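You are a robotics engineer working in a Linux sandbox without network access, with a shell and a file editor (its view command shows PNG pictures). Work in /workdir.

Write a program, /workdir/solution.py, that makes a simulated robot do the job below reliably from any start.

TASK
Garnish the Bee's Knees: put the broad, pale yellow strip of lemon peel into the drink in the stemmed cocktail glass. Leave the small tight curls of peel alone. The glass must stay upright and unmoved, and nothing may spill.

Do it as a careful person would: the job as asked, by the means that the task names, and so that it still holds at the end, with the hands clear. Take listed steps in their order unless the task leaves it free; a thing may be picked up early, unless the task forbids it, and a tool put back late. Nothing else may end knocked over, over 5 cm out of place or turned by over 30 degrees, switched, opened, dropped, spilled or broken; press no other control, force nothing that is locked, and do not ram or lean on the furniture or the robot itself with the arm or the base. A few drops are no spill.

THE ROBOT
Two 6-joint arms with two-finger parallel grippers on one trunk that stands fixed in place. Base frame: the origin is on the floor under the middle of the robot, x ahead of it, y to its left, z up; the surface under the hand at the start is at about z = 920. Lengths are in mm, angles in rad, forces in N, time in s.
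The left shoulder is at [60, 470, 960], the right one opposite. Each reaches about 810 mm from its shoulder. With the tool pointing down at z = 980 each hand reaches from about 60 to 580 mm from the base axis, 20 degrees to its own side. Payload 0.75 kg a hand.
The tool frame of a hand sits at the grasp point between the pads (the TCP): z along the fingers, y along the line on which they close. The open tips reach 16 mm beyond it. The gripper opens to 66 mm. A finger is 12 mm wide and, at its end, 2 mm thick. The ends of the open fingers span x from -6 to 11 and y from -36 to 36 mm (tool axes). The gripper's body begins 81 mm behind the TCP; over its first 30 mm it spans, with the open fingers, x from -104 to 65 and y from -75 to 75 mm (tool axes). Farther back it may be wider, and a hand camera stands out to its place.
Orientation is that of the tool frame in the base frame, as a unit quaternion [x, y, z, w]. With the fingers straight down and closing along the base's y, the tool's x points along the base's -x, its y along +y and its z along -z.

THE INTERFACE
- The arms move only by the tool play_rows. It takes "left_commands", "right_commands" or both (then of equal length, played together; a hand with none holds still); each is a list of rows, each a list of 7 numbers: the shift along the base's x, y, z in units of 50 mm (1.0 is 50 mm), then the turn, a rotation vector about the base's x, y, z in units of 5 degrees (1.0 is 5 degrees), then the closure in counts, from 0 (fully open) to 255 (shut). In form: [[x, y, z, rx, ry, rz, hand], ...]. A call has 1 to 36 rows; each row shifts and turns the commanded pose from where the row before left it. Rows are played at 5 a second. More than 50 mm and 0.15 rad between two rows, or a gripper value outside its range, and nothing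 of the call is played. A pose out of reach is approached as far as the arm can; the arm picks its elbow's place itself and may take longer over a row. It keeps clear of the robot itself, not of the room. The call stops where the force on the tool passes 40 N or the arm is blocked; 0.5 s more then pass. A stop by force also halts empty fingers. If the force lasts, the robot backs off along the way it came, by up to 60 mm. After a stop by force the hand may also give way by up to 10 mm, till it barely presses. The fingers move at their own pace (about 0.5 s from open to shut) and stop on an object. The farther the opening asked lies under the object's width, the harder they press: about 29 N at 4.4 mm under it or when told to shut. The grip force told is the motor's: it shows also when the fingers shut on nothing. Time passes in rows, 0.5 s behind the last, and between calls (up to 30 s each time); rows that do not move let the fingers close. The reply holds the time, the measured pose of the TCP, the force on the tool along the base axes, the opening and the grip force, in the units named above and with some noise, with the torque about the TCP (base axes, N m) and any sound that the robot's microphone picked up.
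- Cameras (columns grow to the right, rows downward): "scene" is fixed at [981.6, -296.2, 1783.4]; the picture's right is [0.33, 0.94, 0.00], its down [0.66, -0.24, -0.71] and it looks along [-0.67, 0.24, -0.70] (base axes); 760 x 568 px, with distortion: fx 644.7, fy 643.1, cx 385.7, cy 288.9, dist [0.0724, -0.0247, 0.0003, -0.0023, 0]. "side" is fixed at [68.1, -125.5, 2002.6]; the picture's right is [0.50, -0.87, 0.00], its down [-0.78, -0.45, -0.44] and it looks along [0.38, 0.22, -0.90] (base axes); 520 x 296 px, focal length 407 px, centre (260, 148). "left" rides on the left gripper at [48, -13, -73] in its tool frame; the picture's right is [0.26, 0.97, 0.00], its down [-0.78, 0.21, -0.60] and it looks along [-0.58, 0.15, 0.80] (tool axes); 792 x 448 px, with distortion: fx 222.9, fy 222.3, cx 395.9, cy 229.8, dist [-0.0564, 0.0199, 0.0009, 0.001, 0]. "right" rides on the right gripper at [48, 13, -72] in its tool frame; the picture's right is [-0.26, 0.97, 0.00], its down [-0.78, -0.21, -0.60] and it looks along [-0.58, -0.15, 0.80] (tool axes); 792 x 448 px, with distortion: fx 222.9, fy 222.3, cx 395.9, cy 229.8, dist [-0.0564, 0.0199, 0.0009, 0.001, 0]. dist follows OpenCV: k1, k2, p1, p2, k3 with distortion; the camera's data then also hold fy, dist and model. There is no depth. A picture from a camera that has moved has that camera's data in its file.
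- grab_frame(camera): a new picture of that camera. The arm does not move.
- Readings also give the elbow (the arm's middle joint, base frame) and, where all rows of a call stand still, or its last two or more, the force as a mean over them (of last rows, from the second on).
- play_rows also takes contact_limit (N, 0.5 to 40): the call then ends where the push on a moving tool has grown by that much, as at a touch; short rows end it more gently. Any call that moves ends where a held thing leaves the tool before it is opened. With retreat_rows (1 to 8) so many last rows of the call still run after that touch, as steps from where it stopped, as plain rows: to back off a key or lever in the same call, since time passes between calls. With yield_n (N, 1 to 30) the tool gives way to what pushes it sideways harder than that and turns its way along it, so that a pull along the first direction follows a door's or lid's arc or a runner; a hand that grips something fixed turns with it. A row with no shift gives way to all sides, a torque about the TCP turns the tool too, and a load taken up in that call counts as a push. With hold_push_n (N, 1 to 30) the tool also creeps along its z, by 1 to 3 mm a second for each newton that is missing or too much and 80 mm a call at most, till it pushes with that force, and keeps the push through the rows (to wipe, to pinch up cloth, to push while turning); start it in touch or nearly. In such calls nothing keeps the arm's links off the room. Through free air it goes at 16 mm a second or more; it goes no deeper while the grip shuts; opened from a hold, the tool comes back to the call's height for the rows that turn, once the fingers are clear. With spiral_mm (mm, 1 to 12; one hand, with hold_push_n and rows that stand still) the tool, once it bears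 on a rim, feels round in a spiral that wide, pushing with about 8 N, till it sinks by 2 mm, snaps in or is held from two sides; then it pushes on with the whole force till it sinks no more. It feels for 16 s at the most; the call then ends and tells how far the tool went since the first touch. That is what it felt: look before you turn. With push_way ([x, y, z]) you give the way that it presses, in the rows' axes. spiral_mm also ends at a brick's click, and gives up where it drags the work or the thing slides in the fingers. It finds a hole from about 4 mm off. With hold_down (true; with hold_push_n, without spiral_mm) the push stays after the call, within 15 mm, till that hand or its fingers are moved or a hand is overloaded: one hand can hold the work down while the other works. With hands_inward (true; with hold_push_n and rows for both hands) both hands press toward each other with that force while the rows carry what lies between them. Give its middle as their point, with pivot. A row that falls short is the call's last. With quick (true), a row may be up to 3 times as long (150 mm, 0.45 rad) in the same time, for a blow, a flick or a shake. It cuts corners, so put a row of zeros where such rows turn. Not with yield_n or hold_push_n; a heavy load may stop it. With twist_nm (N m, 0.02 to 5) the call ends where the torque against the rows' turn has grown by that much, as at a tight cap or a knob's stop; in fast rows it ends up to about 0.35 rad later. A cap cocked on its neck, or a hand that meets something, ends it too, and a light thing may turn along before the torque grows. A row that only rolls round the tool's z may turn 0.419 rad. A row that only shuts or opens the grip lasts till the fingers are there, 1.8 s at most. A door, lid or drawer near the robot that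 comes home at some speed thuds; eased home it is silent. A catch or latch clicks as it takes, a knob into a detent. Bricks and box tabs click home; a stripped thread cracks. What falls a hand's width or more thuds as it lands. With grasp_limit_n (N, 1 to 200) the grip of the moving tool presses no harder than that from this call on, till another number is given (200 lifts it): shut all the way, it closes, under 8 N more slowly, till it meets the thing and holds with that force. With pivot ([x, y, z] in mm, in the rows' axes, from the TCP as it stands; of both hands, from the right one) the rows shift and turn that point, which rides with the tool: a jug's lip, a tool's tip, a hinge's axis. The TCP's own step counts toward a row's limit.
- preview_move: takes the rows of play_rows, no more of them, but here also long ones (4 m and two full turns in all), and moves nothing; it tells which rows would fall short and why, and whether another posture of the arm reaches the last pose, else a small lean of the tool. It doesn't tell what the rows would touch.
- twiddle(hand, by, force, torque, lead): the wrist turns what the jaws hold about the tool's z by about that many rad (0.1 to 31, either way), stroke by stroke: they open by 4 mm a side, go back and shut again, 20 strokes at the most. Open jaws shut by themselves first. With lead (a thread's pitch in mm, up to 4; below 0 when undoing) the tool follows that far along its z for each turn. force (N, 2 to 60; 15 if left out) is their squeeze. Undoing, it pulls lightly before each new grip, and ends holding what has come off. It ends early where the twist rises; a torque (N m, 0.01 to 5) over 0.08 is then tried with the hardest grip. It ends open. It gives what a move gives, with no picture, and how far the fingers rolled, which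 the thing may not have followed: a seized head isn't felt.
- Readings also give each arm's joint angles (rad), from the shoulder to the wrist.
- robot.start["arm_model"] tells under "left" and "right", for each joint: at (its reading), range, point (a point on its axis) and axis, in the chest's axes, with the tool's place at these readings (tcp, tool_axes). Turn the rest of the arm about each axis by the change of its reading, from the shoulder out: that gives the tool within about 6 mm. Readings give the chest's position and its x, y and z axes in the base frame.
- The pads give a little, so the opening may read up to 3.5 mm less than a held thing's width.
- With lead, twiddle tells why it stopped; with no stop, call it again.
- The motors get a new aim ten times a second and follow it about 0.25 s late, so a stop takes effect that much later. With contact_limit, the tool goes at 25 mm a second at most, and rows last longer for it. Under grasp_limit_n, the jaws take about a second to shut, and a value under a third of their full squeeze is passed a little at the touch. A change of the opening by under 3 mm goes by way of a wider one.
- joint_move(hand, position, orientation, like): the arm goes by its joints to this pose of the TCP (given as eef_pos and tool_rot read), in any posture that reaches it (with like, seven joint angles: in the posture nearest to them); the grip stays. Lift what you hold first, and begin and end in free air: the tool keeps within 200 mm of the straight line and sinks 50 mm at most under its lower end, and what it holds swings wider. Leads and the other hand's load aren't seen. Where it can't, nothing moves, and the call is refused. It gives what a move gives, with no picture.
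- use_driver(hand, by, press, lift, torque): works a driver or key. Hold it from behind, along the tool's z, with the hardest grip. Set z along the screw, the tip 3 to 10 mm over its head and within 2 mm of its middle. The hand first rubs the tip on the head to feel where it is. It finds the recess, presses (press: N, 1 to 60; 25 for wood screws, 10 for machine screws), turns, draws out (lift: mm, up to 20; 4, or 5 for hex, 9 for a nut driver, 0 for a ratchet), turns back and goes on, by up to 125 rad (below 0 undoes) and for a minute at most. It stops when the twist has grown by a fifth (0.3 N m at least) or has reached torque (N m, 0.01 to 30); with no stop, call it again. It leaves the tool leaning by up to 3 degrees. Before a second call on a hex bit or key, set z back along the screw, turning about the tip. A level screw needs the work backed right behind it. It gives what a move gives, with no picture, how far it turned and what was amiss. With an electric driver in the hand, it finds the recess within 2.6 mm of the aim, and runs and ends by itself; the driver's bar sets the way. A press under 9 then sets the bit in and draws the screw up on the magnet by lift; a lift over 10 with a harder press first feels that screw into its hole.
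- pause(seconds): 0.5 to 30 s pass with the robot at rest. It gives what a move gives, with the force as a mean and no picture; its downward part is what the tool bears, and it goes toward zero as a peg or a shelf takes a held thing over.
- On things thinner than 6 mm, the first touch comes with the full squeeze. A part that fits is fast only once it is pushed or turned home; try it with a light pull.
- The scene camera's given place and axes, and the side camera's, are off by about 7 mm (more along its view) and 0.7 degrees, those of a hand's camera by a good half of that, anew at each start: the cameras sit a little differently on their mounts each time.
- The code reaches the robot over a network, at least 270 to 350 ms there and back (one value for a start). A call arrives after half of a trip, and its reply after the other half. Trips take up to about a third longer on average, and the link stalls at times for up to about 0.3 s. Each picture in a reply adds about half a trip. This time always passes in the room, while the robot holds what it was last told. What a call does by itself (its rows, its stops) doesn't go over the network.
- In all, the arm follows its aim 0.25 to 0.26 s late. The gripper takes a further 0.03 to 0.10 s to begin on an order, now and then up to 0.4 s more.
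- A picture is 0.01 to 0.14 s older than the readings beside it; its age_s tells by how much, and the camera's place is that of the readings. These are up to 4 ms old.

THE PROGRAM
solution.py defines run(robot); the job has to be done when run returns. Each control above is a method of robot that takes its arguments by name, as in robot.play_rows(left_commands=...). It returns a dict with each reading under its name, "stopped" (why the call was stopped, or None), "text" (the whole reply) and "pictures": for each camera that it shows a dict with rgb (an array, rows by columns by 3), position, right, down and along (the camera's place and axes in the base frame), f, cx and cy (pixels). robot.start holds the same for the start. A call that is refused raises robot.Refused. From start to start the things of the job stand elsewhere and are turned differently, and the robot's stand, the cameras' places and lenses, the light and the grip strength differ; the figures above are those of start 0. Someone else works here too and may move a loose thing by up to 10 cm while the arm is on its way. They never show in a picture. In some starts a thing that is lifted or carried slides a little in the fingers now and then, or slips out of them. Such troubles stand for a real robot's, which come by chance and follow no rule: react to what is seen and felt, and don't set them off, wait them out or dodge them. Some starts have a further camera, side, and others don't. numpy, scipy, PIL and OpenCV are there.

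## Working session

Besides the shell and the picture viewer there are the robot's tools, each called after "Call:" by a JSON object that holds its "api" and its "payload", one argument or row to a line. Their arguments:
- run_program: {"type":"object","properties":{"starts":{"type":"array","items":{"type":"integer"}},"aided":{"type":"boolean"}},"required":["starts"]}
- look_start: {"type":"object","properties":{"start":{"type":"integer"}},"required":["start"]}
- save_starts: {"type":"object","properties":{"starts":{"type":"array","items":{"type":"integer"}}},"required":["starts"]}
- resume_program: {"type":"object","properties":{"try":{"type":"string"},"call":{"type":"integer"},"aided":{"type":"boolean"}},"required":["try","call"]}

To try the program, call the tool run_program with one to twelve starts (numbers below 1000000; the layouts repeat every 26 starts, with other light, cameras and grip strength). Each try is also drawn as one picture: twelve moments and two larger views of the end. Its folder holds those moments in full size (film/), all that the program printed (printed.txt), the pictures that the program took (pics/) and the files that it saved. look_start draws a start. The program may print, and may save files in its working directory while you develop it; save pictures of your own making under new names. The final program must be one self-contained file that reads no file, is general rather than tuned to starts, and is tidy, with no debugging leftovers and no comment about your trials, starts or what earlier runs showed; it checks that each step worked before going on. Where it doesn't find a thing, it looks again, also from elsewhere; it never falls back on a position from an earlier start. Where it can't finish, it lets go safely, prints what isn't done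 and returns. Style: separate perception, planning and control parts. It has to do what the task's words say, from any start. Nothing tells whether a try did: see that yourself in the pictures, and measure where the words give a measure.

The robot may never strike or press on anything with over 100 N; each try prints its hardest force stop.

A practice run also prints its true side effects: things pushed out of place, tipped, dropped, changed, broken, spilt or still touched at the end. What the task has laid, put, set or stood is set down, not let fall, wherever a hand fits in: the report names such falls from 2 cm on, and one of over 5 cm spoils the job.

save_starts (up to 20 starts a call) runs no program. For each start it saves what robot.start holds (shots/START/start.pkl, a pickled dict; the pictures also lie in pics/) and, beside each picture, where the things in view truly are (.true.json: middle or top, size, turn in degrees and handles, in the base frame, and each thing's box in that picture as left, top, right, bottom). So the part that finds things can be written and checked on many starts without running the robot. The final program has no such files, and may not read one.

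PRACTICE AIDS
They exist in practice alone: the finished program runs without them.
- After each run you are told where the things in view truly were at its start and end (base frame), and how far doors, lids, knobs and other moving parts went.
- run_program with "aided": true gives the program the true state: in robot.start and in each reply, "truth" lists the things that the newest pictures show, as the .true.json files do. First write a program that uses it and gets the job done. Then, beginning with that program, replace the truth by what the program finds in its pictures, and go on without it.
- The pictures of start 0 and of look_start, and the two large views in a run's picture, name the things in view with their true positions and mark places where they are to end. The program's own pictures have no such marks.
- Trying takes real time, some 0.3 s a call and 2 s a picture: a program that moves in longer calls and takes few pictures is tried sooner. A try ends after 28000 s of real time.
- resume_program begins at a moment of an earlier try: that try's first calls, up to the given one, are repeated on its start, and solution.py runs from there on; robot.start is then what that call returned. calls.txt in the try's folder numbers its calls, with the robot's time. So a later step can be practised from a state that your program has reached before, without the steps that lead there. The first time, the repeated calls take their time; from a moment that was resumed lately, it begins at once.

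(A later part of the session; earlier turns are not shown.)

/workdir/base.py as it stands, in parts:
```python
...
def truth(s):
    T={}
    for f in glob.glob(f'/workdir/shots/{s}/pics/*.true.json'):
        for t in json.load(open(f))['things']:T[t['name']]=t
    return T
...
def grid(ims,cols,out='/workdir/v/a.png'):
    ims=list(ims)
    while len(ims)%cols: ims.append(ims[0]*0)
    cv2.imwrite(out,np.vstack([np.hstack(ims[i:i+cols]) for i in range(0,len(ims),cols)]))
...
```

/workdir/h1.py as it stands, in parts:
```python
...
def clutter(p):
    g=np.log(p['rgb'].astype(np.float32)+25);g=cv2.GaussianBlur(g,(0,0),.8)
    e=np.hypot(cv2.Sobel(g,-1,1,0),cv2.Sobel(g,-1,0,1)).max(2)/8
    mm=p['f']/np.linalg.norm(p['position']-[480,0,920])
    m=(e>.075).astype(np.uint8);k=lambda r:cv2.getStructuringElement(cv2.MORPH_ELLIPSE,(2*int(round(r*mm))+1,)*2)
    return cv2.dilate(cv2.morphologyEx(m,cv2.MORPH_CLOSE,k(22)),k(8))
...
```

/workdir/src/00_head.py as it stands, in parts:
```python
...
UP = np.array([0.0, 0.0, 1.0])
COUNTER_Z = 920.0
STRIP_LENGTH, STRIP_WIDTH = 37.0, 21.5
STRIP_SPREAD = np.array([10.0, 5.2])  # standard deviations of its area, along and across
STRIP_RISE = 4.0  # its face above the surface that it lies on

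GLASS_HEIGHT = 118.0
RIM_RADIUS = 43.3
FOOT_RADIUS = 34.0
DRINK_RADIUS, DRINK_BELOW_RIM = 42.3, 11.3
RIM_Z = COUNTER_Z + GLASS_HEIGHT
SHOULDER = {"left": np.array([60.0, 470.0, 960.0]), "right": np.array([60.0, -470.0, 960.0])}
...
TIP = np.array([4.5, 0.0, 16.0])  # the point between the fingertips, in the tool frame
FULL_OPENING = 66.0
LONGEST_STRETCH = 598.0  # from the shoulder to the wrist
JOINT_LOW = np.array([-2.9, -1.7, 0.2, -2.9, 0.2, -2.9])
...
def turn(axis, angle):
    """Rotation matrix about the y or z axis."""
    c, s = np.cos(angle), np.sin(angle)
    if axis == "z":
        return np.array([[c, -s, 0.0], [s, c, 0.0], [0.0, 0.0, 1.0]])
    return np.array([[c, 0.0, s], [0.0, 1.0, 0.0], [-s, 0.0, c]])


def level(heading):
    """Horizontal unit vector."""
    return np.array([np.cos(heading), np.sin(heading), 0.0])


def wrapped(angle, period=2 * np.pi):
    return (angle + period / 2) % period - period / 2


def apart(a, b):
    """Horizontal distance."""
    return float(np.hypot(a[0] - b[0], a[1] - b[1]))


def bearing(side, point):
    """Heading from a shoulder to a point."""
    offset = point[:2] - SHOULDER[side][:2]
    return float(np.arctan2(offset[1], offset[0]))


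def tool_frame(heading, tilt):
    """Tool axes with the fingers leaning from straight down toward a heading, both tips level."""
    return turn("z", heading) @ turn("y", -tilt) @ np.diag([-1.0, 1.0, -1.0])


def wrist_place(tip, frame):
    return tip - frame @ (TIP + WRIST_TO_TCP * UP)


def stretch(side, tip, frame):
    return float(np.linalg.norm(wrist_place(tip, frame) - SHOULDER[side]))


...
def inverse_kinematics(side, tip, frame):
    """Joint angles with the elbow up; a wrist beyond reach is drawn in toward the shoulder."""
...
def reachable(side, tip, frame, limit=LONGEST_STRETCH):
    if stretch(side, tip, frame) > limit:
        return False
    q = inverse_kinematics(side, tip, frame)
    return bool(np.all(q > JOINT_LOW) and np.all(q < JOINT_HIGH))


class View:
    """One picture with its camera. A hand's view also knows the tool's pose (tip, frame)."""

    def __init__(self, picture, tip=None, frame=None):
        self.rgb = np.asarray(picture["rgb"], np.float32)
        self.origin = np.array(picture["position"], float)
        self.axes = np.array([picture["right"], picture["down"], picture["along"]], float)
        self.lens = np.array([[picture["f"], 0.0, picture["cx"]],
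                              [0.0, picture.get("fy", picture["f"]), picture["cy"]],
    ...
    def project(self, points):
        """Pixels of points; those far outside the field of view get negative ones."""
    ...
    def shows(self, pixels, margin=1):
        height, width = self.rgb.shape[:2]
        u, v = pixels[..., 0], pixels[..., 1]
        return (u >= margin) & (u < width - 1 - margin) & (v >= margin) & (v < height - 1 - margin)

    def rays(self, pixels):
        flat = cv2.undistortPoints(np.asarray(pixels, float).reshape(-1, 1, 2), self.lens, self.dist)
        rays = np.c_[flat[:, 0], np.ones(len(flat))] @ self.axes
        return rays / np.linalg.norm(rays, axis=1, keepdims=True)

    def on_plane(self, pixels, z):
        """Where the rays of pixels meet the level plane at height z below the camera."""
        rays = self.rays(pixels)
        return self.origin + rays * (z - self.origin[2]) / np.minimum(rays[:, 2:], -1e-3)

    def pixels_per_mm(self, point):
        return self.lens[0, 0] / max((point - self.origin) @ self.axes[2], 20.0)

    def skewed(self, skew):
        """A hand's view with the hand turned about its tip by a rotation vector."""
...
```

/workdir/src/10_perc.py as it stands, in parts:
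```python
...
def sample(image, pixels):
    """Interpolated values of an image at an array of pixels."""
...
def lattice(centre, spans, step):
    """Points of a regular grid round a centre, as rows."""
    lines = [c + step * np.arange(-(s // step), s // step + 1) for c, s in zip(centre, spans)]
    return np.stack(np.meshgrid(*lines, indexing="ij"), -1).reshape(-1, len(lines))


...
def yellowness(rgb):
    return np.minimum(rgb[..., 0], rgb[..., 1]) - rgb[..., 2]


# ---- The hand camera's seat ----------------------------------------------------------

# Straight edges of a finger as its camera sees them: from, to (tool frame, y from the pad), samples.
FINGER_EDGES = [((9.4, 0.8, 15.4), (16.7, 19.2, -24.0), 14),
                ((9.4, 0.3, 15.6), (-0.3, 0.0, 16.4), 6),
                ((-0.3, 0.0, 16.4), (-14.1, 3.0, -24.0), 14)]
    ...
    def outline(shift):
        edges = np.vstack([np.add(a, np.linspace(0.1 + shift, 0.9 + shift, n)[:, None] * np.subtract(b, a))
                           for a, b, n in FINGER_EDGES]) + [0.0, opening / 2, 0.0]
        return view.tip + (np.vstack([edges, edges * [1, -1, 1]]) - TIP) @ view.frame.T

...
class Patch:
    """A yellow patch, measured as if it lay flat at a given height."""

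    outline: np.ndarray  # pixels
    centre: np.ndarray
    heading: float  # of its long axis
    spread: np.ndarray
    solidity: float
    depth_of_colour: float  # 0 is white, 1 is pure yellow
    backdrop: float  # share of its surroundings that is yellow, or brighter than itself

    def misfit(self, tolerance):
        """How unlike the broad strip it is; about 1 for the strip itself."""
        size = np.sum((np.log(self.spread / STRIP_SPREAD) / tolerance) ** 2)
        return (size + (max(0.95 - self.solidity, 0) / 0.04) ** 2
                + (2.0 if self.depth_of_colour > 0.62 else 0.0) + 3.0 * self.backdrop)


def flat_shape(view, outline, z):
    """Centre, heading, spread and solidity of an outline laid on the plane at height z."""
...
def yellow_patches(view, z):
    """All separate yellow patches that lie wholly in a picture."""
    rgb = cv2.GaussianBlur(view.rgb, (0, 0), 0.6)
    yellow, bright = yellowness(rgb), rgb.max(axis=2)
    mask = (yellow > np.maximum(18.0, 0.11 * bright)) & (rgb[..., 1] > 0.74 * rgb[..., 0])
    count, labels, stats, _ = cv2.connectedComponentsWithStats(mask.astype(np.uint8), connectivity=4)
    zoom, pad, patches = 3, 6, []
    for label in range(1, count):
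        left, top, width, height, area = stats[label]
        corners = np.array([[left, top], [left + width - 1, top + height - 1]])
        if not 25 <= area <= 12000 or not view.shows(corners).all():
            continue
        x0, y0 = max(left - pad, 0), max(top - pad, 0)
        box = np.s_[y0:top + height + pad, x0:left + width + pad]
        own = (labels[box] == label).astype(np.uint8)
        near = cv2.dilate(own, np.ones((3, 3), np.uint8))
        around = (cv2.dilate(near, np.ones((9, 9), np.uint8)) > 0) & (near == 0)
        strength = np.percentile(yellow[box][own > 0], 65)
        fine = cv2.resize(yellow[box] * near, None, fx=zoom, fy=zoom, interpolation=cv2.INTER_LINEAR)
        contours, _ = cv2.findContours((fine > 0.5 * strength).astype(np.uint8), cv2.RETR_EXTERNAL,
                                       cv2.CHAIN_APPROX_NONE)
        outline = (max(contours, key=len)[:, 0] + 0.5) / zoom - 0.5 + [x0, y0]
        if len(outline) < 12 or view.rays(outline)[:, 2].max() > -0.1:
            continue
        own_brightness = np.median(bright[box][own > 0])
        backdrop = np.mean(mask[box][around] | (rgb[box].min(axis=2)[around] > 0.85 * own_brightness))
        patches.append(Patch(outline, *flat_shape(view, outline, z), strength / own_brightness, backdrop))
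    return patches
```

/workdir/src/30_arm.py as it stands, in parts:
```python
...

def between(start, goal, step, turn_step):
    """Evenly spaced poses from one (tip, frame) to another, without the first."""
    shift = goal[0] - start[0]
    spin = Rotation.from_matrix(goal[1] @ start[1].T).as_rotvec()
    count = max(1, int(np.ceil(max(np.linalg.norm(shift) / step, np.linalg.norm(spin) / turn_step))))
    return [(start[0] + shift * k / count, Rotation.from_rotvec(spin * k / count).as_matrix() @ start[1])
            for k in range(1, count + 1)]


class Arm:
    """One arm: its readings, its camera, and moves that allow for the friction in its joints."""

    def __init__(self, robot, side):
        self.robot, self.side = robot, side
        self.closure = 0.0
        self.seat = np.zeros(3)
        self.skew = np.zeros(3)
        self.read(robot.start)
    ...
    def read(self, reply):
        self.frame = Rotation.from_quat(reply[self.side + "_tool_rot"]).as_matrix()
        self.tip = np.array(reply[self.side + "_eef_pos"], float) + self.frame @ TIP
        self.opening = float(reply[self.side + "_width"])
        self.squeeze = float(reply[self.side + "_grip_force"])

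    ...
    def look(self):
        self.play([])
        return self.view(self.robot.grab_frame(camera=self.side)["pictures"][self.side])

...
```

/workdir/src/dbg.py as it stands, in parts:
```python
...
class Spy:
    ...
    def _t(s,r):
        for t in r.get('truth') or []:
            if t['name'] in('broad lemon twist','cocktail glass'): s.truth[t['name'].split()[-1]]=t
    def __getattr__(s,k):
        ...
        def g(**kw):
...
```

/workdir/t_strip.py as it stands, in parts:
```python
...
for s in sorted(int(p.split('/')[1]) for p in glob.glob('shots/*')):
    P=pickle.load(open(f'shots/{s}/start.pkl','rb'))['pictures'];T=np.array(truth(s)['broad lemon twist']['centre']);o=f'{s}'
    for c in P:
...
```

```bash
cd /workdir && cat > src/12_glass.py <<'E'


# ---- The glass -----------------------------------------------------------------------

DIRECTIONS = 16


@dataclass
class Rim:
    """The rim of the glass as one picture shows it."""

    centre: np.ndarray
    slope: np.ndarray  # of its plane along x and y; only an error of the camera's pose makes one
    score: float

    @property
    def pose(self):
        return np.r_[self.centre, self.slope][None]


def shifted(image, offset):
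    matrix = np.float32([[1, 0, offset[0]], [0, 1, offset[1]]])
    return cv2.warpAffine(image, matrix, image.shape[1::-1], flags=cv2.INTER_LINEAR | cv2.WARP_INVERSE_MAP,
                          borderMode=cv2.BORDER_REPLICATE)


def line_and_edge_maps(view, reach):
    """For each direction, how much each pixel looks like a thin line and like an edge (0 to 1)."""
    grey = np.log(view.rgb.mean(axis=2) + 12)
    lines, edges = [], []
    for angle in np.arange(DIRECTIONS) * np.pi / DIRECTIONS:
        along, across = reach * level(angle), reach * level(angle + np.pi / 2)
        middle = sum(shifted(grey, k * along) for k in range(-2, 3)) / 5
        a, b = shifted(middle, across), shifted(middle, -across)
        lines.append(np.maximum(np.minimum(a, b) - middle, 0.5 * (middle - np.maximum(a, b))).clip(0))
        edges.append(np.maximum(np.abs(shifted(middle, across / 2) - shifted(middle, -across / 2)), lines[-1]))

    def sharpened(maps, half):
        maps = np.array(maps)
        maps *= (maps / (maps.max(axis=0) + 1e-4)) ** 2
        return maps / (maps + half)

    return sharpened(lines, 0.06), sharpened(edges, 0.1)


def ring_pixels(view, poses, radius, drop, count):
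    """Pixels of rings about the glass's axis, for poses given as rows of centre and slope."""
    angles = np.arange(count) * 2 * np.pi / count
    spokes = radius * np.c_[np.cos(angles), np.sin(angles)]
    flat = (poses[:, :2] + drop * poses[:, 3:])[:, None] + spokes
    return view.project(np.dstack([flat, poses[:, 2:3] - drop + poses[:, 3:] @ spokes.T]))


def ring_response(view, maps, pixels):
    """Mean of directed maps along closed rings of pixels."""
    tangent = np.roll(pixels, 1, axis=1) - np.roll(pixels, -1, axis=1)
    direction = np.round(np.arctan2(tangent[..., 1], tangent[..., 0]) * DIRECTIONS / np.pi) % DIRECTIONS
    stacked = np.dstack([pixels[..., 0], pixels[..., 1] + direction * maps.shape[1]])
    return np.mean(sample(maps.reshape(-1, maps.shape[2]), stacked) * view.shows(pixels), axis=1)


def climb(score, start, spread):
    """The nearby peak of a function of rows of parameters, by the cross-entropy method."""
    random, covariance = np.random.default_rng(0), np.diag(np.square(spread))
    for _ in range(12):
        trials = random.multivariate_normal(start, covariance, 200)
        best = trials[np.argsort(score(trials))[-25:]]
        start, covariance = best.mean(axis=0), 0.3 * covariance + 0.9 * np.cov(best.T)
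    return start, float(score(start[None])[0])


def opacity(view, pose):
    """How much brighter a ring is inside than outside: a white dish is, clear glass is not."""
    grey = np.log(view.rgb.mean(axis=2) + 12)
    inside = sample(grey, np.hstack([ring_pixels(view, pose, r, 0.0, 24) for r in (20.0, 33.0)]))
    outside = sample(grey, ring_pixels(view, pose, RIM_RADIUS + 12, 0.0, 48))
    return float(np.clip(np.percentile(inside, 35) - np.percentile(outside, 65) - 0.2, 0.0, 0.4))


def find_rims(view, guess, spans, depth_doubt, slope_doubt, seeds):
    """Rings that look like the rim with the drink under it, within spans of a guess; the best first.

    seeds tells how many fits to start at the likeliest place, at the next likeliest, and so on.
    """
    step, scale = 3.0, view.pixels_per_mm(guess)
    places = lattice(guess[:2], spans, step)
    places = places[view.shows(view.project(np.c_[places, np.full(len(places), guess[2])]))]
    if not len(places):
        return []
    lines, edges = line_and_edge_maps(view, max(1.4, 2.0 * scale))
    lines = 0.7 * lines + 0.3 * edges
    slack = np.ones((2 * int(np.ceil(0.5 * step * scale)) + 1,) * 2, np.uint8)
    loose = np.array([cv2.blur(cv2.dilate(layer, slack), slack.shape) for layer in lines])

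    def contrast(poses, maps, count):
        return (ring_response(view, maps, ring_pixels(view, poses, RIM_RADIUS, 0.0, count))
                - 0.5 * ring_response(view, maps, ring_pixels(view, poses, RIM_RADIUS + 8, -2.0, count // 2)))

    def score(poses):
        drink = ring_response(view, edges, ring_pixels(view, poses, DRINK_RADIUS, DRINK_BELOW_RIM, 64))
        doubt = ((poses[:, 2] - guess[2]) / depth_doubt) ** 2 + np.sum((poses[:, 3:] / slope_doubt) ** 2, axis=1)
        return contrast(poses, lines, 96) + 0.45 * drink - 0.01 * doubt

    away = level(np.arctan2(*(guess - view.origin)[1::-1]))[:2]
    layers = [np.c_[places, np.tile([z, *(slope * away)], (len(places), 1))]
              for z in lattice([guess[2]], [1.8 * depth_doubt], 6.0)[:, 0]
              for slope in lattice([0.0], [1.6 * slope_doubt], 0.06)[:, 0]]
    poses, rough = np.vstack(layers), np.concatenate([contrast(layer, loose, 32) for layer in layers])
    rims = []
    for count in seeds:
        near = np.linalg.norm(poses[:, :2] - poses[rough.argmax(), :2], axis=1) < 35
        local, rough = np.where(near, rough, -1), np.where(near, -1, rough)
        for _ in range(count):
            seed = poses[local.argmax()]
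            local[np.linalg.norm(poses[:, :3] - seed[:3], axis=1) < 6] = -1
            pose, value = climb(score, seed, [2.0, 2.0, 2.0] + [0.4 * slope_doubt] * 2)
            rims.append(Rim(pose[:3], pose[3:], value - opacity(view, pose[None])))
    return sorted(rims, key=lambda rim: -rim.score)


def agreed_rim(rims, earlier_rims):
    """The fit in the newest picture that the fits in earlier pictures bear out best."""
    def support(rim, others):
        return max(other.score - np.clip(0.012 * (np.linalg.norm(other.centre - rim.centre) - 4), 0.0, 0.12)
                   for other in others)

    return max(rims, key=lambda rim: rim.score + sum(support(rim, others) for others in earlier_rims))


def peel_in_drink(view, rim):
    """Area of yellow that shows through the surface of the drink, in square mm."""
    points = lattice(rim.centre[:2], [DRINK_RADIUS] * 2, 1.0)
    points = points[np.linalg.norm(points - rim.centre[:2], axis=1) < DRINK_RADIUS - 4]
    pixels = view.project(np.c_[points, rim.centre[2] - DRINK_BELOW_RIM + (points - rim.centre[:2]) @ rim.slope])
    return float(np.sum(is_yellow(sample(view.rgb, pixels)) & view.shows(pixels)))
E
python3 - <<'E'
s=open('/workdir/src/10_perc.py').read()
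s=s.replace('''    return np.minimum(rgb[..., 0], rgb[..., 1]) - rgb[..., 2]
''','''    return np.minimum(rgb[..., 0], rgb[..., 1]) - rgb[..., 2]


def is_yellow(rgb):
    return (yellowness(rgb) > np.maximum(18.0, 0.11 * rgb.max(axis=-1))) & (rgb[..., 1] > 0.74 * rgb[..., 0])
''')
s=s.replace('''    yellow, bright = yellowness(rgb), rgb.max(axis=2)
    mask = (yellow > np.maximum(18.0, 0.11 * bright)) & (rgb[..., 1] > 0.74 * rgb[..., 0])
''','''    mask, yellow, bright = is_yellow(rgb), yellowness(rgb), rgb.max(axis=2)
''')
s=s.replace('''    backdrop: float  # share''','''    hue: float  # green over red
    backdrop: float  # share''')
s=s.replace('''        return (size + (max(0.95 - self.solidity, 0) / 0.04) ** 2
''','''        return (size + (max(0.95 - self.solidity, 0) / 0.04) ** 2 + (max(0.87 - self.hue, 0) / 0.04) ** 2
''')
s=s.replace('''        patches.append(Patch(outline, *flat_shape(view, outline, z), strength / own_brightness, backdrop))
    return patches
''','''        red, green, _ = np.median(rgb[box][own > 0], axis=0)
        patches.append(Patch(outline, *flat_shape(view, outline, z), strength / own_brightness, green / red, backdrop))
    return patches


def patch_near(view, expected, radius):
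    """The patch of about the strip's size that lies where the strip is expected, or None."""
    patches = [patch for patch in yellow_patches(view, expected[2])
               if apart(patch.centre, expected) < radius and 0.45 < np.prod(patch.spread / STRIP_SPREAD) < 2.6]
    return min(patches, key=lambda patch: patch.misfit(0.3) + apart(patch.centre, expected) / 10, default=None)


def triangulate(sightings):
    """The strip's centre and the hand's skew against its readings, from (view, pixel) pairs of one hand.

    Also returns by how far the rays miss that centre at most.
    """
    last_view, last_pixel = sightings[-1]
    doubts = [0.6 + 0.01 * np.linalg.norm(view.tip - last_view.tip) for view, _ in sightings]

    def misses(unknowns):
        views = [(view.skewed(unknowns[3:]), pixel) for view, pixel in sightings]
        return np.array([np.cross(unknowns[:3] - view.origin, view.rays(pixel)[0]) for view, pixel in views])

    def residuals(unknowns):
        return np.r_[(misses(unknowns).T / doubts).ravel(), (unknowns[2] - STRIP_Z) / 7.0, unknowns[3:] / 0.05]

    fit = least_squares(residuals, np.r_[last_view.on_plane(last_pixel, STRIP_Z)[0], 0.0, 0.0, 0.0],
                        x_scale=[1.0, 1.0, 1.0, 0.01, 0.01, 0.01]).x
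    return fit[:3], fit[3:], float(np.linalg.norm(misses(fit), axis=1).max())
''')
open('/workdir/src/10_perc.py','w').write(s)
s=open('/workdir/src/00_head.py').read()
s=s.replace("STRIP_RISE = 4.0  # its face above the surface that it lies on\n","STRIP_RISE = 4.0  # its face above the surface that it lies on\nSTRIP_Z = COUNTER_Z + STRIP_RISE\n")
open('/workdir/src/00_head.py','w').write(s)
E
cat > src/14_scene.py <<'E'


# ---- The whole counter ---------------------------------------------------------------

WORK_CENTRE, WORK_SPANS = np.array([520.0, 0.0]), np.array([290.0, 620.0])


@dataclass
class Find:
    """A place where the strip or the rim of the glass may be."""

    place: np.ndarray
    merit: float
    heading: float = 0.0


def strip_finds(view):
    tolerance = 0.13 if view.tip is None else 0.2
    return [Find(patch.centre, 10.0 - patch.misfit(tolerance), patch.heading)
            for patch in yellow_patches(view, STRIP_Z)
            if patch.misfit(tolerance) < 10.0 and np.all(np.abs(patch.centre[:2] - WORK_CENTRE) < WORK_SPANS)]


def glass_finds(view):
    if view.tip is None:
        rims = find_rims(view, np.r_[WORK_CENTRE, RIM_Z], WORK_SPANS, 7.0, 0.01, (2, 2, 2, 2))
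    else:
        rims = find_rims(view, np.array([WORK_CENTRE[0], view.tip[1], RIM_Z]), (220.0, 260.0), 6.0, 0.05, (3, 3, 3))
    finds = []
    for rim in rims:
        place = view.on_plane(view.project(rim.centre[None]), RIM_Z)[0]
        if rim.score > 0.35 and all(apart(place, find.place) > 40 for find in finds):
            finds.append(Find(place, rim.score - 0.3))
    return finds


def likeliest(finds_of_views, refuted):
    """The find that the views bear out best together, or None. Places that a closer look refuted count less."""
    finds = list(itertools.chain(*finds_of_views))
    pooled = []
    for find in finds:
        group = [other for other in finds if apart(other.place, find.place) < 45]
        merits = np.array([other.merit for other in group])
        heading = np.angle(merits @ np.exp([2j * other.heading for other in group])) / 2
        discount = 0.4 ** sum(apart(find.place, place) < 45 for place in refuted)
        pooled.append(Find(np.average([other.place for other in group], 0, merits), merits.sum() * discount, heading))
    return max(pooled, key=lambda find: find.merit, default=None)


def has_moved(place, finds_before, finds_now):
    """Whether no fixed camera shows a thing at its place any more, and one shows it somewhere new."""
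    elsewhere = False
    for before, now in zip(finds_before, finds_now):
        for old in (find for find in before if apart(find.place, place) < 45):
            if any(apart(find.place, old.place) < 9 for find in now):
                return False
            elsewhere |= any(find.merit > 0.5 * old.merit and apart(find.place, old.place) < 140
                             and all(apart(find.place, other.place) >= 9 for other in before) for find in now)
    return elsewhere


class Clutter:
    """How high things may stand on the counter: the space that no fixed camera sees as bare."""

    STEP, LAYER, LAYERS = 10.0, 15.0, 21

    def __init__(self, views, strip_place):
        self.corner = WORK_CENTRE - WORK_SPANS
        shape = (2 * WORK_SPANS // self.STEP + 1).astype(int)
        places = lattice(WORK_CENTRE, WORK_SPANS, self.STEP)
        solid = np.ones((self.LAYERS, len(places)), bool)
        points = np.array([np.c_[places, np.full(len(places), COUNTER_Z + (k + 0.5) * self.LAYER)]
                           for k in range(self.LAYERS)])
        for view in views:
            pixels = view.project(points)
            solid &= (sample(self.busy(view, strip_place), pixels) > 0) | ~view.shows(pixels)
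        self.heights = (COUNTER_Z + self.LAYER * np.cumprod(solid, axis=0).sum(axis=0)).reshape(shape)

    @staticmethod
    def busy(view, strip_place):
        """Mask of all that has sharp edges, but for the strip."""
        scale = view.pixels_per_mm(np.r_[WORK_CENTRE, COUNTER_Z])
        image = cv2.GaussianBlur(np.log(view.rgb + 25), (0, 0), 0.8)
        mask = (np.hypot(cv2.Sobel(image, -1, 1, 0), cv2.Sobel(image, -1, 0, 1)).max(axis=2) > 0.6).astype(np.uint8)
        for patch in yellow_patches(view, STRIP_Z):
            if strip_place is not None and apart(patch.centre, strip_place) < 35:
                cv2.polylines(mask, [patch.outline.round().astype(np.int32)], True, 0, 9)

        def disc(radius):
            return cv2.getStructuringElement(cv2.MORPH_ELLIPSE, (2 * round(radius * scale) + 1,) * 2)

        return cv2.dilate(cv2.morphologyEx(mask, cv2.MORPH_CLOSE, disc(22)), disc(6))

    def height_at(self, points):
        cells = np.round((points[..., :2] - self.corner) / self.STEP).astype(int)
        inside = np.all((cells >= 0) & (cells < self.heights.shape), axis=-1)
        cells[~inside] = 0
        return np.where(inside, self.heights[cells[..., 0], cells[..., 1]], COUNTER_Z)


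@dataclass
class Scene:
    """What is known of the counter; strip and glass are None where they weren't found."""

    strip: Find
    glass: Find
    clutter: Clutter
    strip_finds: list  # of each view, the fixed ones first
    glass_finds: list
E
cat > t3.py <<'E'
from base import *
ims=[]
for s in range(13):
    P=pickle.load(open(f'shots/{s}/start.pkl','rb'))['pictures'];T=truth(s);G=np.array(T['cocktail glass']['centre'],float);S=np.array(T['broad lemon twist']['centre'],float);o=f'{s}'
    V=[View(P[c]) for c in('scene','side')];t0=time.time()
    GF=[glass_finds(v) for v in V];SF=[strip_finds(v) for v in V]
    for F,X in((GF,G),(SF,S)):
        for f in F:o+=' |'+' '.join(f'{apart(x.place,X):.0f}:{x.merit:.2f}' for x in sorted(f,key=lambda x:-x.merit)[:2])
    st,gl=likeliest(SF,[]),likeliest(GF,[])
    print(o,'=> rel',np.round((st.place-gl.place-S+G)[:2]),'yaw',round(np.degrees(st.heading)),round(time.time()-t0,1))
    if s in(0,2,3,4,6,8,9,12):
      r=[]
      for W in(V[:1],V):
        H=cv2.applyColorMap(cv2.resize((Clutter(W,st.place).heights-920).clip(0,255).astype(np.uint8),None,fx=3,fy=3,interpolation=0),cv2.COLORMAP_JET)
        for n,t in T.items():
            if n in('broad lemon twist','cocktail glass','jigger','gin bottle'):c=t['centre'];cv2.putText(H,n[0],(int((c[1]+620)*.3)-4,int((c[0]-230)*.3)+4),0,.5,(255,255,255),2)
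        cv2.putText(H,str(s),(2,14),0,.5,(255,255,255),2);ims.append(H)
grid(ims,4)
E
python3 t3.py
```

```text
0 |6:0.40 |13:0.61 320:0.13 |8:8.84 |16:8.37 => rel [-0.  2.] yaw 80 4.2
1 |4:0.45 208:0.22 |14:0.36 545:0.11 |8:9.35 |16:9.11 => rel [-3.  1.] yaw -79 4.1
2 |15:0.27 120:0.08 |6:0.57 548:0.31 |13:9.84 |6:9.66 => rel [2. 0.] yaw 49 4.5
3 |24:0.72 |2:0.31 313:0.07 |29:8.43 |3:7.32 => rel [-2. -1.] yaw 0 3.4
4 |3:0.24 |7:0.57 130:0.12 |6:9.43 |8:9.30 => rel [2. 0.] yaw 24 4.3
5 |10:0.28 |7:0.60 |9:9.10 |6:8.48 => rel [-1. -0.] yaw -43 4.2
6 |10:0.25 |11:0.48 521:0.08 |12:6.15 |12:8.41 => rel [1. 1.] yaw 81 3.5
7 |12:0.40 |4:0.47 200:0.21 |9:8.20 |5:9.78 => rel [0. 1.] yaw 31 3.3
8 |19:0.35 544:0.09 |2:0.51 175:0.37 |14:8.23 |4:8.50 => rel [2. 2.] yaw -52 4.4
9 |1:0.31 |8:0.42 |3:8.88 |9:9.79 => rel [1. 1.] yaw 81 4.0
10 |14:0.36 |9:0.31 |15:9.16 |11:7.19 => rel [-1.  0.] yaw -66 3.6
11 |5:0.48 422:0.06 |11:0.32 231:0.06 |7:8.98 |13:3.20 => rel [-3. -1.] yaw -85 4.1
12 |8:0.32 509:0.14 |8:0.40 630:0.16 |9:9.22 |8:9.40 => rel [-0. -1.] yaw 54 3.8
```

View /workdir/v/a.png

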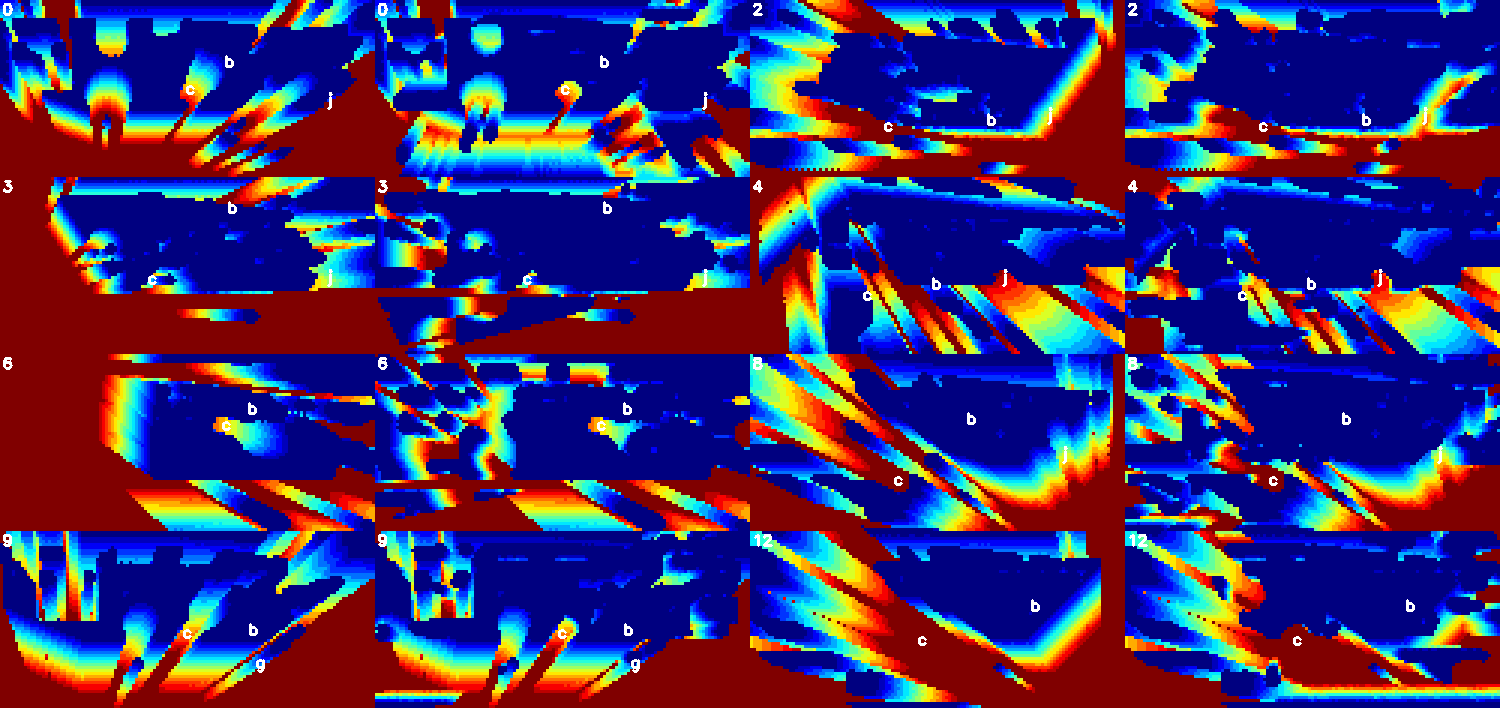

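```bash
cd /workdir && cat > src/20_plan.py <<'E'


# ======================================================================================
# Planning
# ======================================================================================

TRAVEL_Z = RIM_Z + 50.0
EASY_STRETCH = 568.0  # beyond it, the joints' friction reads as ever more force
LOOK_RANGES = (220.0, 160.0, 130.0)
RELAY_COST = 5.0

# The hand as balls (x, y, z, radius in the tool frame); a finger's y counts from its pad.
BODY_BALLS = ([(0, y, -93, 27) for y in (-58, -29, 0, 29, 58)]
              + [(-40, 0, -115, 26), (-82, 0, -110, 33), (50, 0, -80, 22), (30, 0, -105, 24)]
              + [(0, 0, z, 36) for z in (-135, -170, -200)])
FINGER_BALLS = [(4, 2, 10, 6), (4, 5, -4, 10), (2, 10, -22, 16), (3, 12, -45, 22), (0, 12, -68, 24)]


def park_pose(side):
    return np.array([300.0, SHOULDER[side][1], 1140.0]), tool_frame(0.0, 0.0)


def drawn_in(side, tip, frame):
    """A pose, moved level toward the shoulder as far as it takes to reach it with ease."""
    wrist = wrist_place(tip, frame) - SHOULDER[side]
    outward = np.hypot(wrist[0], wrist[1])
    excess = max(outward - np.sqrt((LONGEST_STRETCH - 8) ** 2 - wrist[2] ** 2), 0.0)
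    return tip - excess * np.r_[wrist[:2], 0.0] / outward, frame


def arm_balls(side, poses, opening):
    """Centres (pose by ball) and radii of balls that cover the hand and the forearm along a path."""
    balls = np.array(BODY_BALLS + [(x, sign * (y + opening / 2), z, radius)
                                   for x, y, z, radius in FINGER_BALLS for sign in (-1, 1)])
    centres = []
    for tip, frame in poses:
        q, wrist = inverse_kinematics(side, tip, frame), wrist_place(tip, frame)
        forearm = (turn("z", q[0]) @ turn("y", q[1] + q[2]))[:, 2]
        centres.append(np.vstack([tip + (balls[:, :3] - TIP) @ frame.T,
                                  wrist - np.outer([50, 100, 150, 200], forearm)]))
    return np.array(centres), np.r_[balls[:, 3], [34.0] * 4]


def glass_clearance(centres, radii, glass):
    """Least gap between balls and the bowl, stem and foot of the glass."""
    sideways = np.linalg.norm(centres[..., :2] - glass[:2], axis=-1)
    gaps = [np.hypot(np.maximum(sideways - radius, 0), centres[..., 2] - np.clip(centres[..., 2], low, high)) - radii
            for radius, low, high in ((RIM_RADIUS + 2, RIM_Z - BOWL_DEPTH, RIM_Z), (6.0, COUNTER_Z, RIM_Z),
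                                      (FOOT_RADIUS, COUNTER_Z, COUNTER_Z + 4))]
    return float(np.min(gaps))


def clutter_cost(centres, radii, clutter):
    """Grows with how deep balls dip into space that may be taken."""
    offsets = np.array([[0, 0, -1], [1, 0, 0], [-1, 0, 0], [0, 1, 0], [0, -1, 0]])
    points = centres[:, :, None] + offsets * (radii + 10)[:, None, None]
    depth = clutter.height_at(points) - np.maximum(points[..., 2], COUNTER_Z)
    return float(np.clip(depth, 0, 40).max(axis=(0, 2)).sum() / 60)


def reach_cost(side, poses):
    if not all(reachable(side, *pose) for pose in poses):
        return np.inf
    return (max(max(stretch(side, *pose) for pose in poses) - EASY_STRETCH, 0.0) / 14) ** 2


@dataclass
class Grasp:
    """A way of coming down on the strip: to take it, or to set it down."""

    side: str
    heading: float
    tilt: float
    span: float  # of the strip between the fingers: its width or its length
    cost: float = 0.0

    @property
    def frame(self):
        return tool_frame(self.heading, self.tilt)

    @property
    def opening(self):
        return self.span + 22.0

    @property
    def tip_height(self):
        """Of the tip over the counter when the fingers' lower corners touch it."""
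        return 5.0 * np.sin(self.tilt)

    def path(self, centre):
        """Poses from the travel height down to the touch, for the strip's centre."""
        frame, ahead = self.frame, level(self.heading)
        touch = centre + (self.tip_height - STRIP_RISE) * UP + 5.0 * np.tan(self.tilt) * ahead
        entry = touch - frame[:, 2] * (TRAVEL_Z - touch[2]) / np.cos(self.tilt) - 15.0 * ahead
        above = [drawn_in(self.side, tip, frame) for tip in (entry, touch - 85 * frame[:, 2], touch + 42 * UP)]
        return above + [(touch + 20 * UP, frame), (touch, frame)]

    def path_cost(self, centre, scene):
        """For the reach and the room that it takes; infinite where it can't be done."""
        path = self.path(centre)
        cost = reach_cost(self.side, path[-2:]) if all(reachable(self.side, *pose) for pose in path) else np.inf
        if np.isinf(cost):
            return cost
        swept = path[:1] + [pose for a, b in zip(path, path[1:]) for pose in between(a, b, 35.0, 1.0)]
        balls = arm_balls(self.side, swept, self.opening)
        clearance = glass_clearance(*balls, scene.glass.place)
        if clearance < 6.0:
            return np.inf
        off_line = wrapped(self.heading - bearing(self.side, centre))
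        return (cost + (max(32.0 - clearance, 0.0) / 8) ** 2 + clutter_cost(*balls, scene.clutter)
                + 0.5 * (off_line / np.radians(70)) ** 2 + 0.5 * ((self.tilt - np.radians(22)) / np.radians(20)) ** 2)


def cheapest(options):
    return min((option for option in options if np.isfinite(option.cost)), key=lambda o: o.cost, default=None)


def plan_grasp(side, centre, axis, scene):
    """The best way for an arm to take a strip whose long axis has the given heading, or None."""
    options = []
    for quarter, slant, tilt in itertools.product(range(4), (0, -10, 10, -20, 20), (0, 10, 20, 30, 35, 40, 45, 50)):
        heading = wrapped(axis + np.radians(90 * quarter + slant))
        lengthwise = quarter % 2 == 1
        if abs(wrapped(heading - bearing(side, centre))) < np.radians(105):
            grasp = Grasp(side, heading, np.radians(tilt), STRIP_LENGTH if lengthwise else STRIP_WIDTH)
            grasp.cost = (grasp.path_cost(centre, scene) + (slant / (9 if lengthwise else 14)) ** 2
                          + 1.5 * lengthwise + 3.0 * (tilt > 45))
            options.append(grasp)
    return cheapest(options)


@dataclass
class Serving:
    """A way of bringing the strip into the glass."""

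    side: str
    heading: float
    tilt: float
    cost: float = 0.0

    def look_pose(self, rim_centre, distance):
        """The camera at a distance from the rim, which shows clear of the fingers."""
        tilt = min(self.tilt, np.radians(50))
        frame, sight = tool_frame(self.heading, tilt), tool_frame(self.heading, tilt + np.radians(9))[:, 2]
        return drawn_in(self.side, rim_centre - distance * sight - frame @ (HAND_CAMERA - TIP), frame)

    def release_pose(self, rim_centre, span):
        """The tips over the middle of the drink, as low as the fingers keep clear of the rim."""
        frame, forward = tool_frame(self.heading, self.tilt), 6.0 * np.sin(self.tilt) * level(self.heading)
        corner, root = np.array(FINGER_EDGES[0][:2]) + [0.0, span / 2 + RELEASE_GAP, 0.0]
        edge = forward + (corner + np.linspace(0, 1.5, 40)[:, None] * (root - corner) - TIP) @ frame.T
        lowest = edge[np.hypot(edge[:, 0], edge[:, 1]) > RIM_RADIUS - 5, 2].min()
        return rim_centre + forward - min(lowest - 6.0, 4.0) * UP, frame


def plan_serving(side, glass, span, scene):
    """The best way for an arm to reach into the glass, or None."""
    options = []
    for swing, tilt in itertools.product((0, -15, 15, -30, 30), np.arange(25, 71, 2.5)):
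        serving = Serving(side, bearing(side, glass) + np.radians(swing), np.radians(tilt))
        path = [serving.look_pose(glass, distance) for distance in LOOK_RANGES] + [serving.release_pose(glass, span)]
        serving.cost = reach_cost(side, path[-1:]) if all(reachable(side, *pose) for pose in path) else np.inf
        if np.isfinite(serving.cost):
            serving.cost += (0.3 * reach_cost(side, path) + (swing / 25) ** 2 + 0.5 * ((tilt - 28) / 20) ** 2
                             + (max(tilt - 50, 0) / 8) ** 2
                             + 0.3 * clutter_cost(*arm_balls(side, path, span), scene.clutter))
            options.append(serving)
    return cheapest(options)


def plan_pick(scene):
    """The grasp to begin with, and the arm that is to serve; they differ where the strip must be passed on."""
    servings = [plan_serving(side, scene.glass.place, STRIP_WIDTH, scene) for side in SHOULDER]
    grasps = [plan_grasp(side, scene.strip.place, scene.strip.heading, scene) for side in SHOULDER]
    pairs = [(grasp.cost + serving.cost + RELAY_COST * (grasp.side != serving.side), grasp, serving.side)
             for grasp in grasps if grasp for serving in servings if serving]
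    return min(pairs, key=lambda pair: pair[0], default=(0.0, None, None))[1:]


def plan_relay(held, taker, scene):
    """A bare spot between the arms and a way of setting the strip down there for the other arm, or None."""
    spots = [np.r_[place, STRIP_Z] for place in lattice([480.0, 0.0], [90.0, 150.0], 30.0)]
    surroundings = np.pad(lattice([0.0, 0.0], [50.0, 50.0], 10.0), ((0, 0), (0, 1)))
    options = []
    for spot, swing in itertools.product(spots, range(-90, 91, 15)):
        lowering = Grasp(held.side, bearing(held.side, spot) + np.radians(swing), held.tilt, held.span)
        axis = lowering.heading + (np.pi / 2 if held.span == STRIP_LENGTH else 0.0)
        axis = bearing(taker, spot) + wrapped(axis - bearing(taker, spot), np.pi)
        lowering.cost = lowering.path_cost(spot, scene)
        if np.isfinite(lowering.cost):
            takings = [Grasp(taker, axis, np.radians(tilt), STRIP_WIDTH) for tilt in (20, 32, 42)]
            takings += [Grasp(taker, axis + sign * np.pi / 2, np.radians(30), STRIP_LENGTH, 1.5) for sign in (-1, 1)]
            lowering.cost += (min(taking.cost + taking.path_cost(spot, scene) for taking in takings)
                              + 30.0 * np.mean(scene.clutter.height_at(spot + surroundings) > COUNTER_Z))
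            options.append((lowering.cost, spot, lowering))
    cost, spot, lowering = min(options, key=lambda option: option[0], default=(np.inf, None, None))
    return (spot, lowering) if np.isfinite(cost) else None
E
python3 - <<'E'
s=open('/workdir/src/00_head.py').read()
s=s.replace("GLASS_HEIGHT = 118.0\n","GLASS_HEIGHT, BOWL_DEPTH = 118.0, 48.0\n")
s=s.replace("FULL_OPENING = 66.0\n","HAND_CAMERA = np.array([48.0, 0.0, -72.0])\nFULL_OPENING = 66.0\nRELEASE_GAP = 4.0  # by which each finger gives way to let go\n")
a=open('/workdir/src/30_arm.py').read()
b=a[a.index('def between('):a.index('class Arm:')]
s=s.replace("class View:",b+"class View:")
open('/workdir/src/00_head.py','w').write(s)
open('/workdir/src/30_arm.py','w').write(a.replace(b,''))
E
cat > t7.py <<'E'
from base import *
import os
def scene_of(s,cams=('scene','side')):
    f=f'/tmp/scene{s}_{len(cams)}.pkl'
    P=pickle.load(open(f'shots/{s}/start.pkl','rb'))['pictures'];V=[View(P[c]) for c in cams]
    if os.path.exists(f): GF=[[Find(*x) for x in g] for g in pickle.load(open(f,'rb'))]
    else: GF=[glass_finds(v) for v in V];pickle.dump([[(x.place,x.merit) for x in g] for g in GF],open(f,'wb'))
    SF=[strip_finds(v) for v in V];st=likeliest(SF,[])
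    return Scene(st,likeliest(GF,[]),Clutter(V,st.place),SF,GF)
d=lambda x:int(round(np.degrees(x)))
def gs(g,c,sc):
    if g is None:return '-'
    p=g.path(c);b=arm_balls(g.side,p,g.opening)
    return f'{g.side[0]} h{d(g.heading)} t{d(g.tilt)} w{g.span:.0f} c{g.cost:.1f} st{stretch(g.side,*p[-1]):.0f} gl{glass_clearance(*b,sc.glass.place):.0f} cl{clutter_cost(*b,sc.clutter):.1f}'
if __name__=='__main__':
 for cams in(('scene','side'),('scene',)):
  for s in range(13):
    sc=scene_of(s,cams);t0=time.time();g,srv=plan_pick(sc);v=plan_serving(srv,sc.glass.place,g.span,sc);rp=v.release_pose(sc.glass.place,g.span)
    o=f'{s} {gs(g,sc.strip.place,sc)} | {srv[0]} h{d(v.heading-bearing(srv,sc.glass.place))} t{d(v.tilt)} c{v.cost:.1f} st{stretch(srv,*rp):.0f} dz{rp[0][2]-RIM_Z:.0f}'
    if srv!=g.side:
        spot,lo=plan_relay(g,srv,sc);o+=f' | relay {spot[:2]} {gs(lo,spot,sc)}'
    print(o,round(time.time()-t0,1))
E
python3 t7.py
```

```text
0 l h-100 t20 w22 c0.4 st499 gl60 cl0.0 | l h0 t45 c1.6 st558 dz-4 0.3
1 l h-79 t20 w22 c0.3 st497 gl50 cl0.2 | l h15 t48 c1.5 st562 dz-4 0.3
2 l h-31 t40 w37 c6.2 st533 gl262 cl3.0 | r h0 t48 c3.1 st558 dz-3 | relay [420.  30.] l h-81 t40 w37 c0.9 st478 gl236 cl0.0 2.2
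3 r h90 t40 w37 c4.2 st571 gl166 cl1.9 | r h0 t42 c1.3 st544 dz-4 0.3
4 r h24 t45 w22 c5.4 st583 gl94 cl2.8 | r h0 t38 c0.9 st549 dz-4 0.2
5 l h-43 t20 w22 c0.0 st460 gl50 cl0.0 | l h-15 t25 c1.9 st520 dz-4 0.3
6 l h-9 t40 w37 c2.5 st356 gl30 cl0.5 | l h0 t32 c1.2 st500 dz-4 0.3
7 l h31 t30 w22 c0.9 st450 gl28 cl0.0 | l h0 t38 c1.4 st523 dz-4 0.3
8 r h38 t45 w37 c2.8 st575 gl198 cl0.0 | r h0 t50 c4.6 st564 dz-2 0.2
9 l h-9 t30 w37 c1.6 st488 gl111 cl0.0 | l h0 t53 c2.5 st569 dz-1 0.2
10 l h-66 t30 w22 c1.5 st438 gl25 cl0.6 | l h0 t30 c2.3 st501 dz-4 0.3
11 l h-85 t30 w22 c0.2 st418 gl40 cl0.0 | l h0 t35 c1.8 st525 dz-4 0.3
12 l h54 t20 w22 c0.6 st457 gl246 cl0.0 | r h-15 t50 c3.8 st565 dz-4 | relay [390.  30.] l h-113 t20 w22 c0.4 st545 gl88 cl0.0 1.4
0 l h-99 t10 w22 c1.2 st512 gl46 cl0.7 | l h0 t42 c1.8 st565 dz-4 0.3
1 l h-79 t20 w22 c1.9 st499 gl52 cl1.7 | l h0 t45 c1.7 st566 dz-4 0.3
2 l h-31 t40 w37 c6.3 st537 gl265 cl3.2 | r h0 t45 c3.6 st568 dz-4 | relay [450.   0.] l h-50 t40 w37 c5.0 st497 gl206 cl0.0 2.0
3 r h100 t45 w37 c8.4 st569 gl133 cl4.5 | r h0 t40 c1.2 st554 dz-4 0.3
4 r h35 t45 w22 c7.3 st578 gl83 cl5.0 | r h15 t40 c1.9 st544 dz-4 0.2
5 l h-43 t20 w22 c0.7 st459 gl47 cl0.7 | l h0 t28 c4.3 st504 dz-4 0.3
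6 l h-110 t30 w22 c5.9 st453 gl27 cl4.3 | l h0 t30 c1.3 st505 dz-4 0.3
7 l h21 t20 w22 c2.8 st454 gl31 cl1.9 | l h0 t32 c1.4 st546 dz-4 0.3
8 r h37 t45 w37 c2.3 st568 gl202 cl0.0 | r h0 t50 c5.4 st557 dz-2 0.3
9 l h-8 t30 w37 c1.8 st488 gl110 cl0.2 | l h0 t53 c2.5 st568 dz-1 0.2
10 l h-56 t20 w22 c11.8 st460 gl15 cl6.2 | l h0 t25 c2.5 st518 dz-4 0.3
11 l h-84 t20 w22 c0.3 st445 gl29 cl0.0 | l h0 t38 c1.7 st516 dz-4 0.3
12 l h52 t20 w22 c0.5 st454 gl248 cl0.0 | r h0 t48 c5.3 st567 dz-4 | relay [420.  30.] l h9 t20 w22 c0.7 st563 gl84 cl0.0 1.4
```

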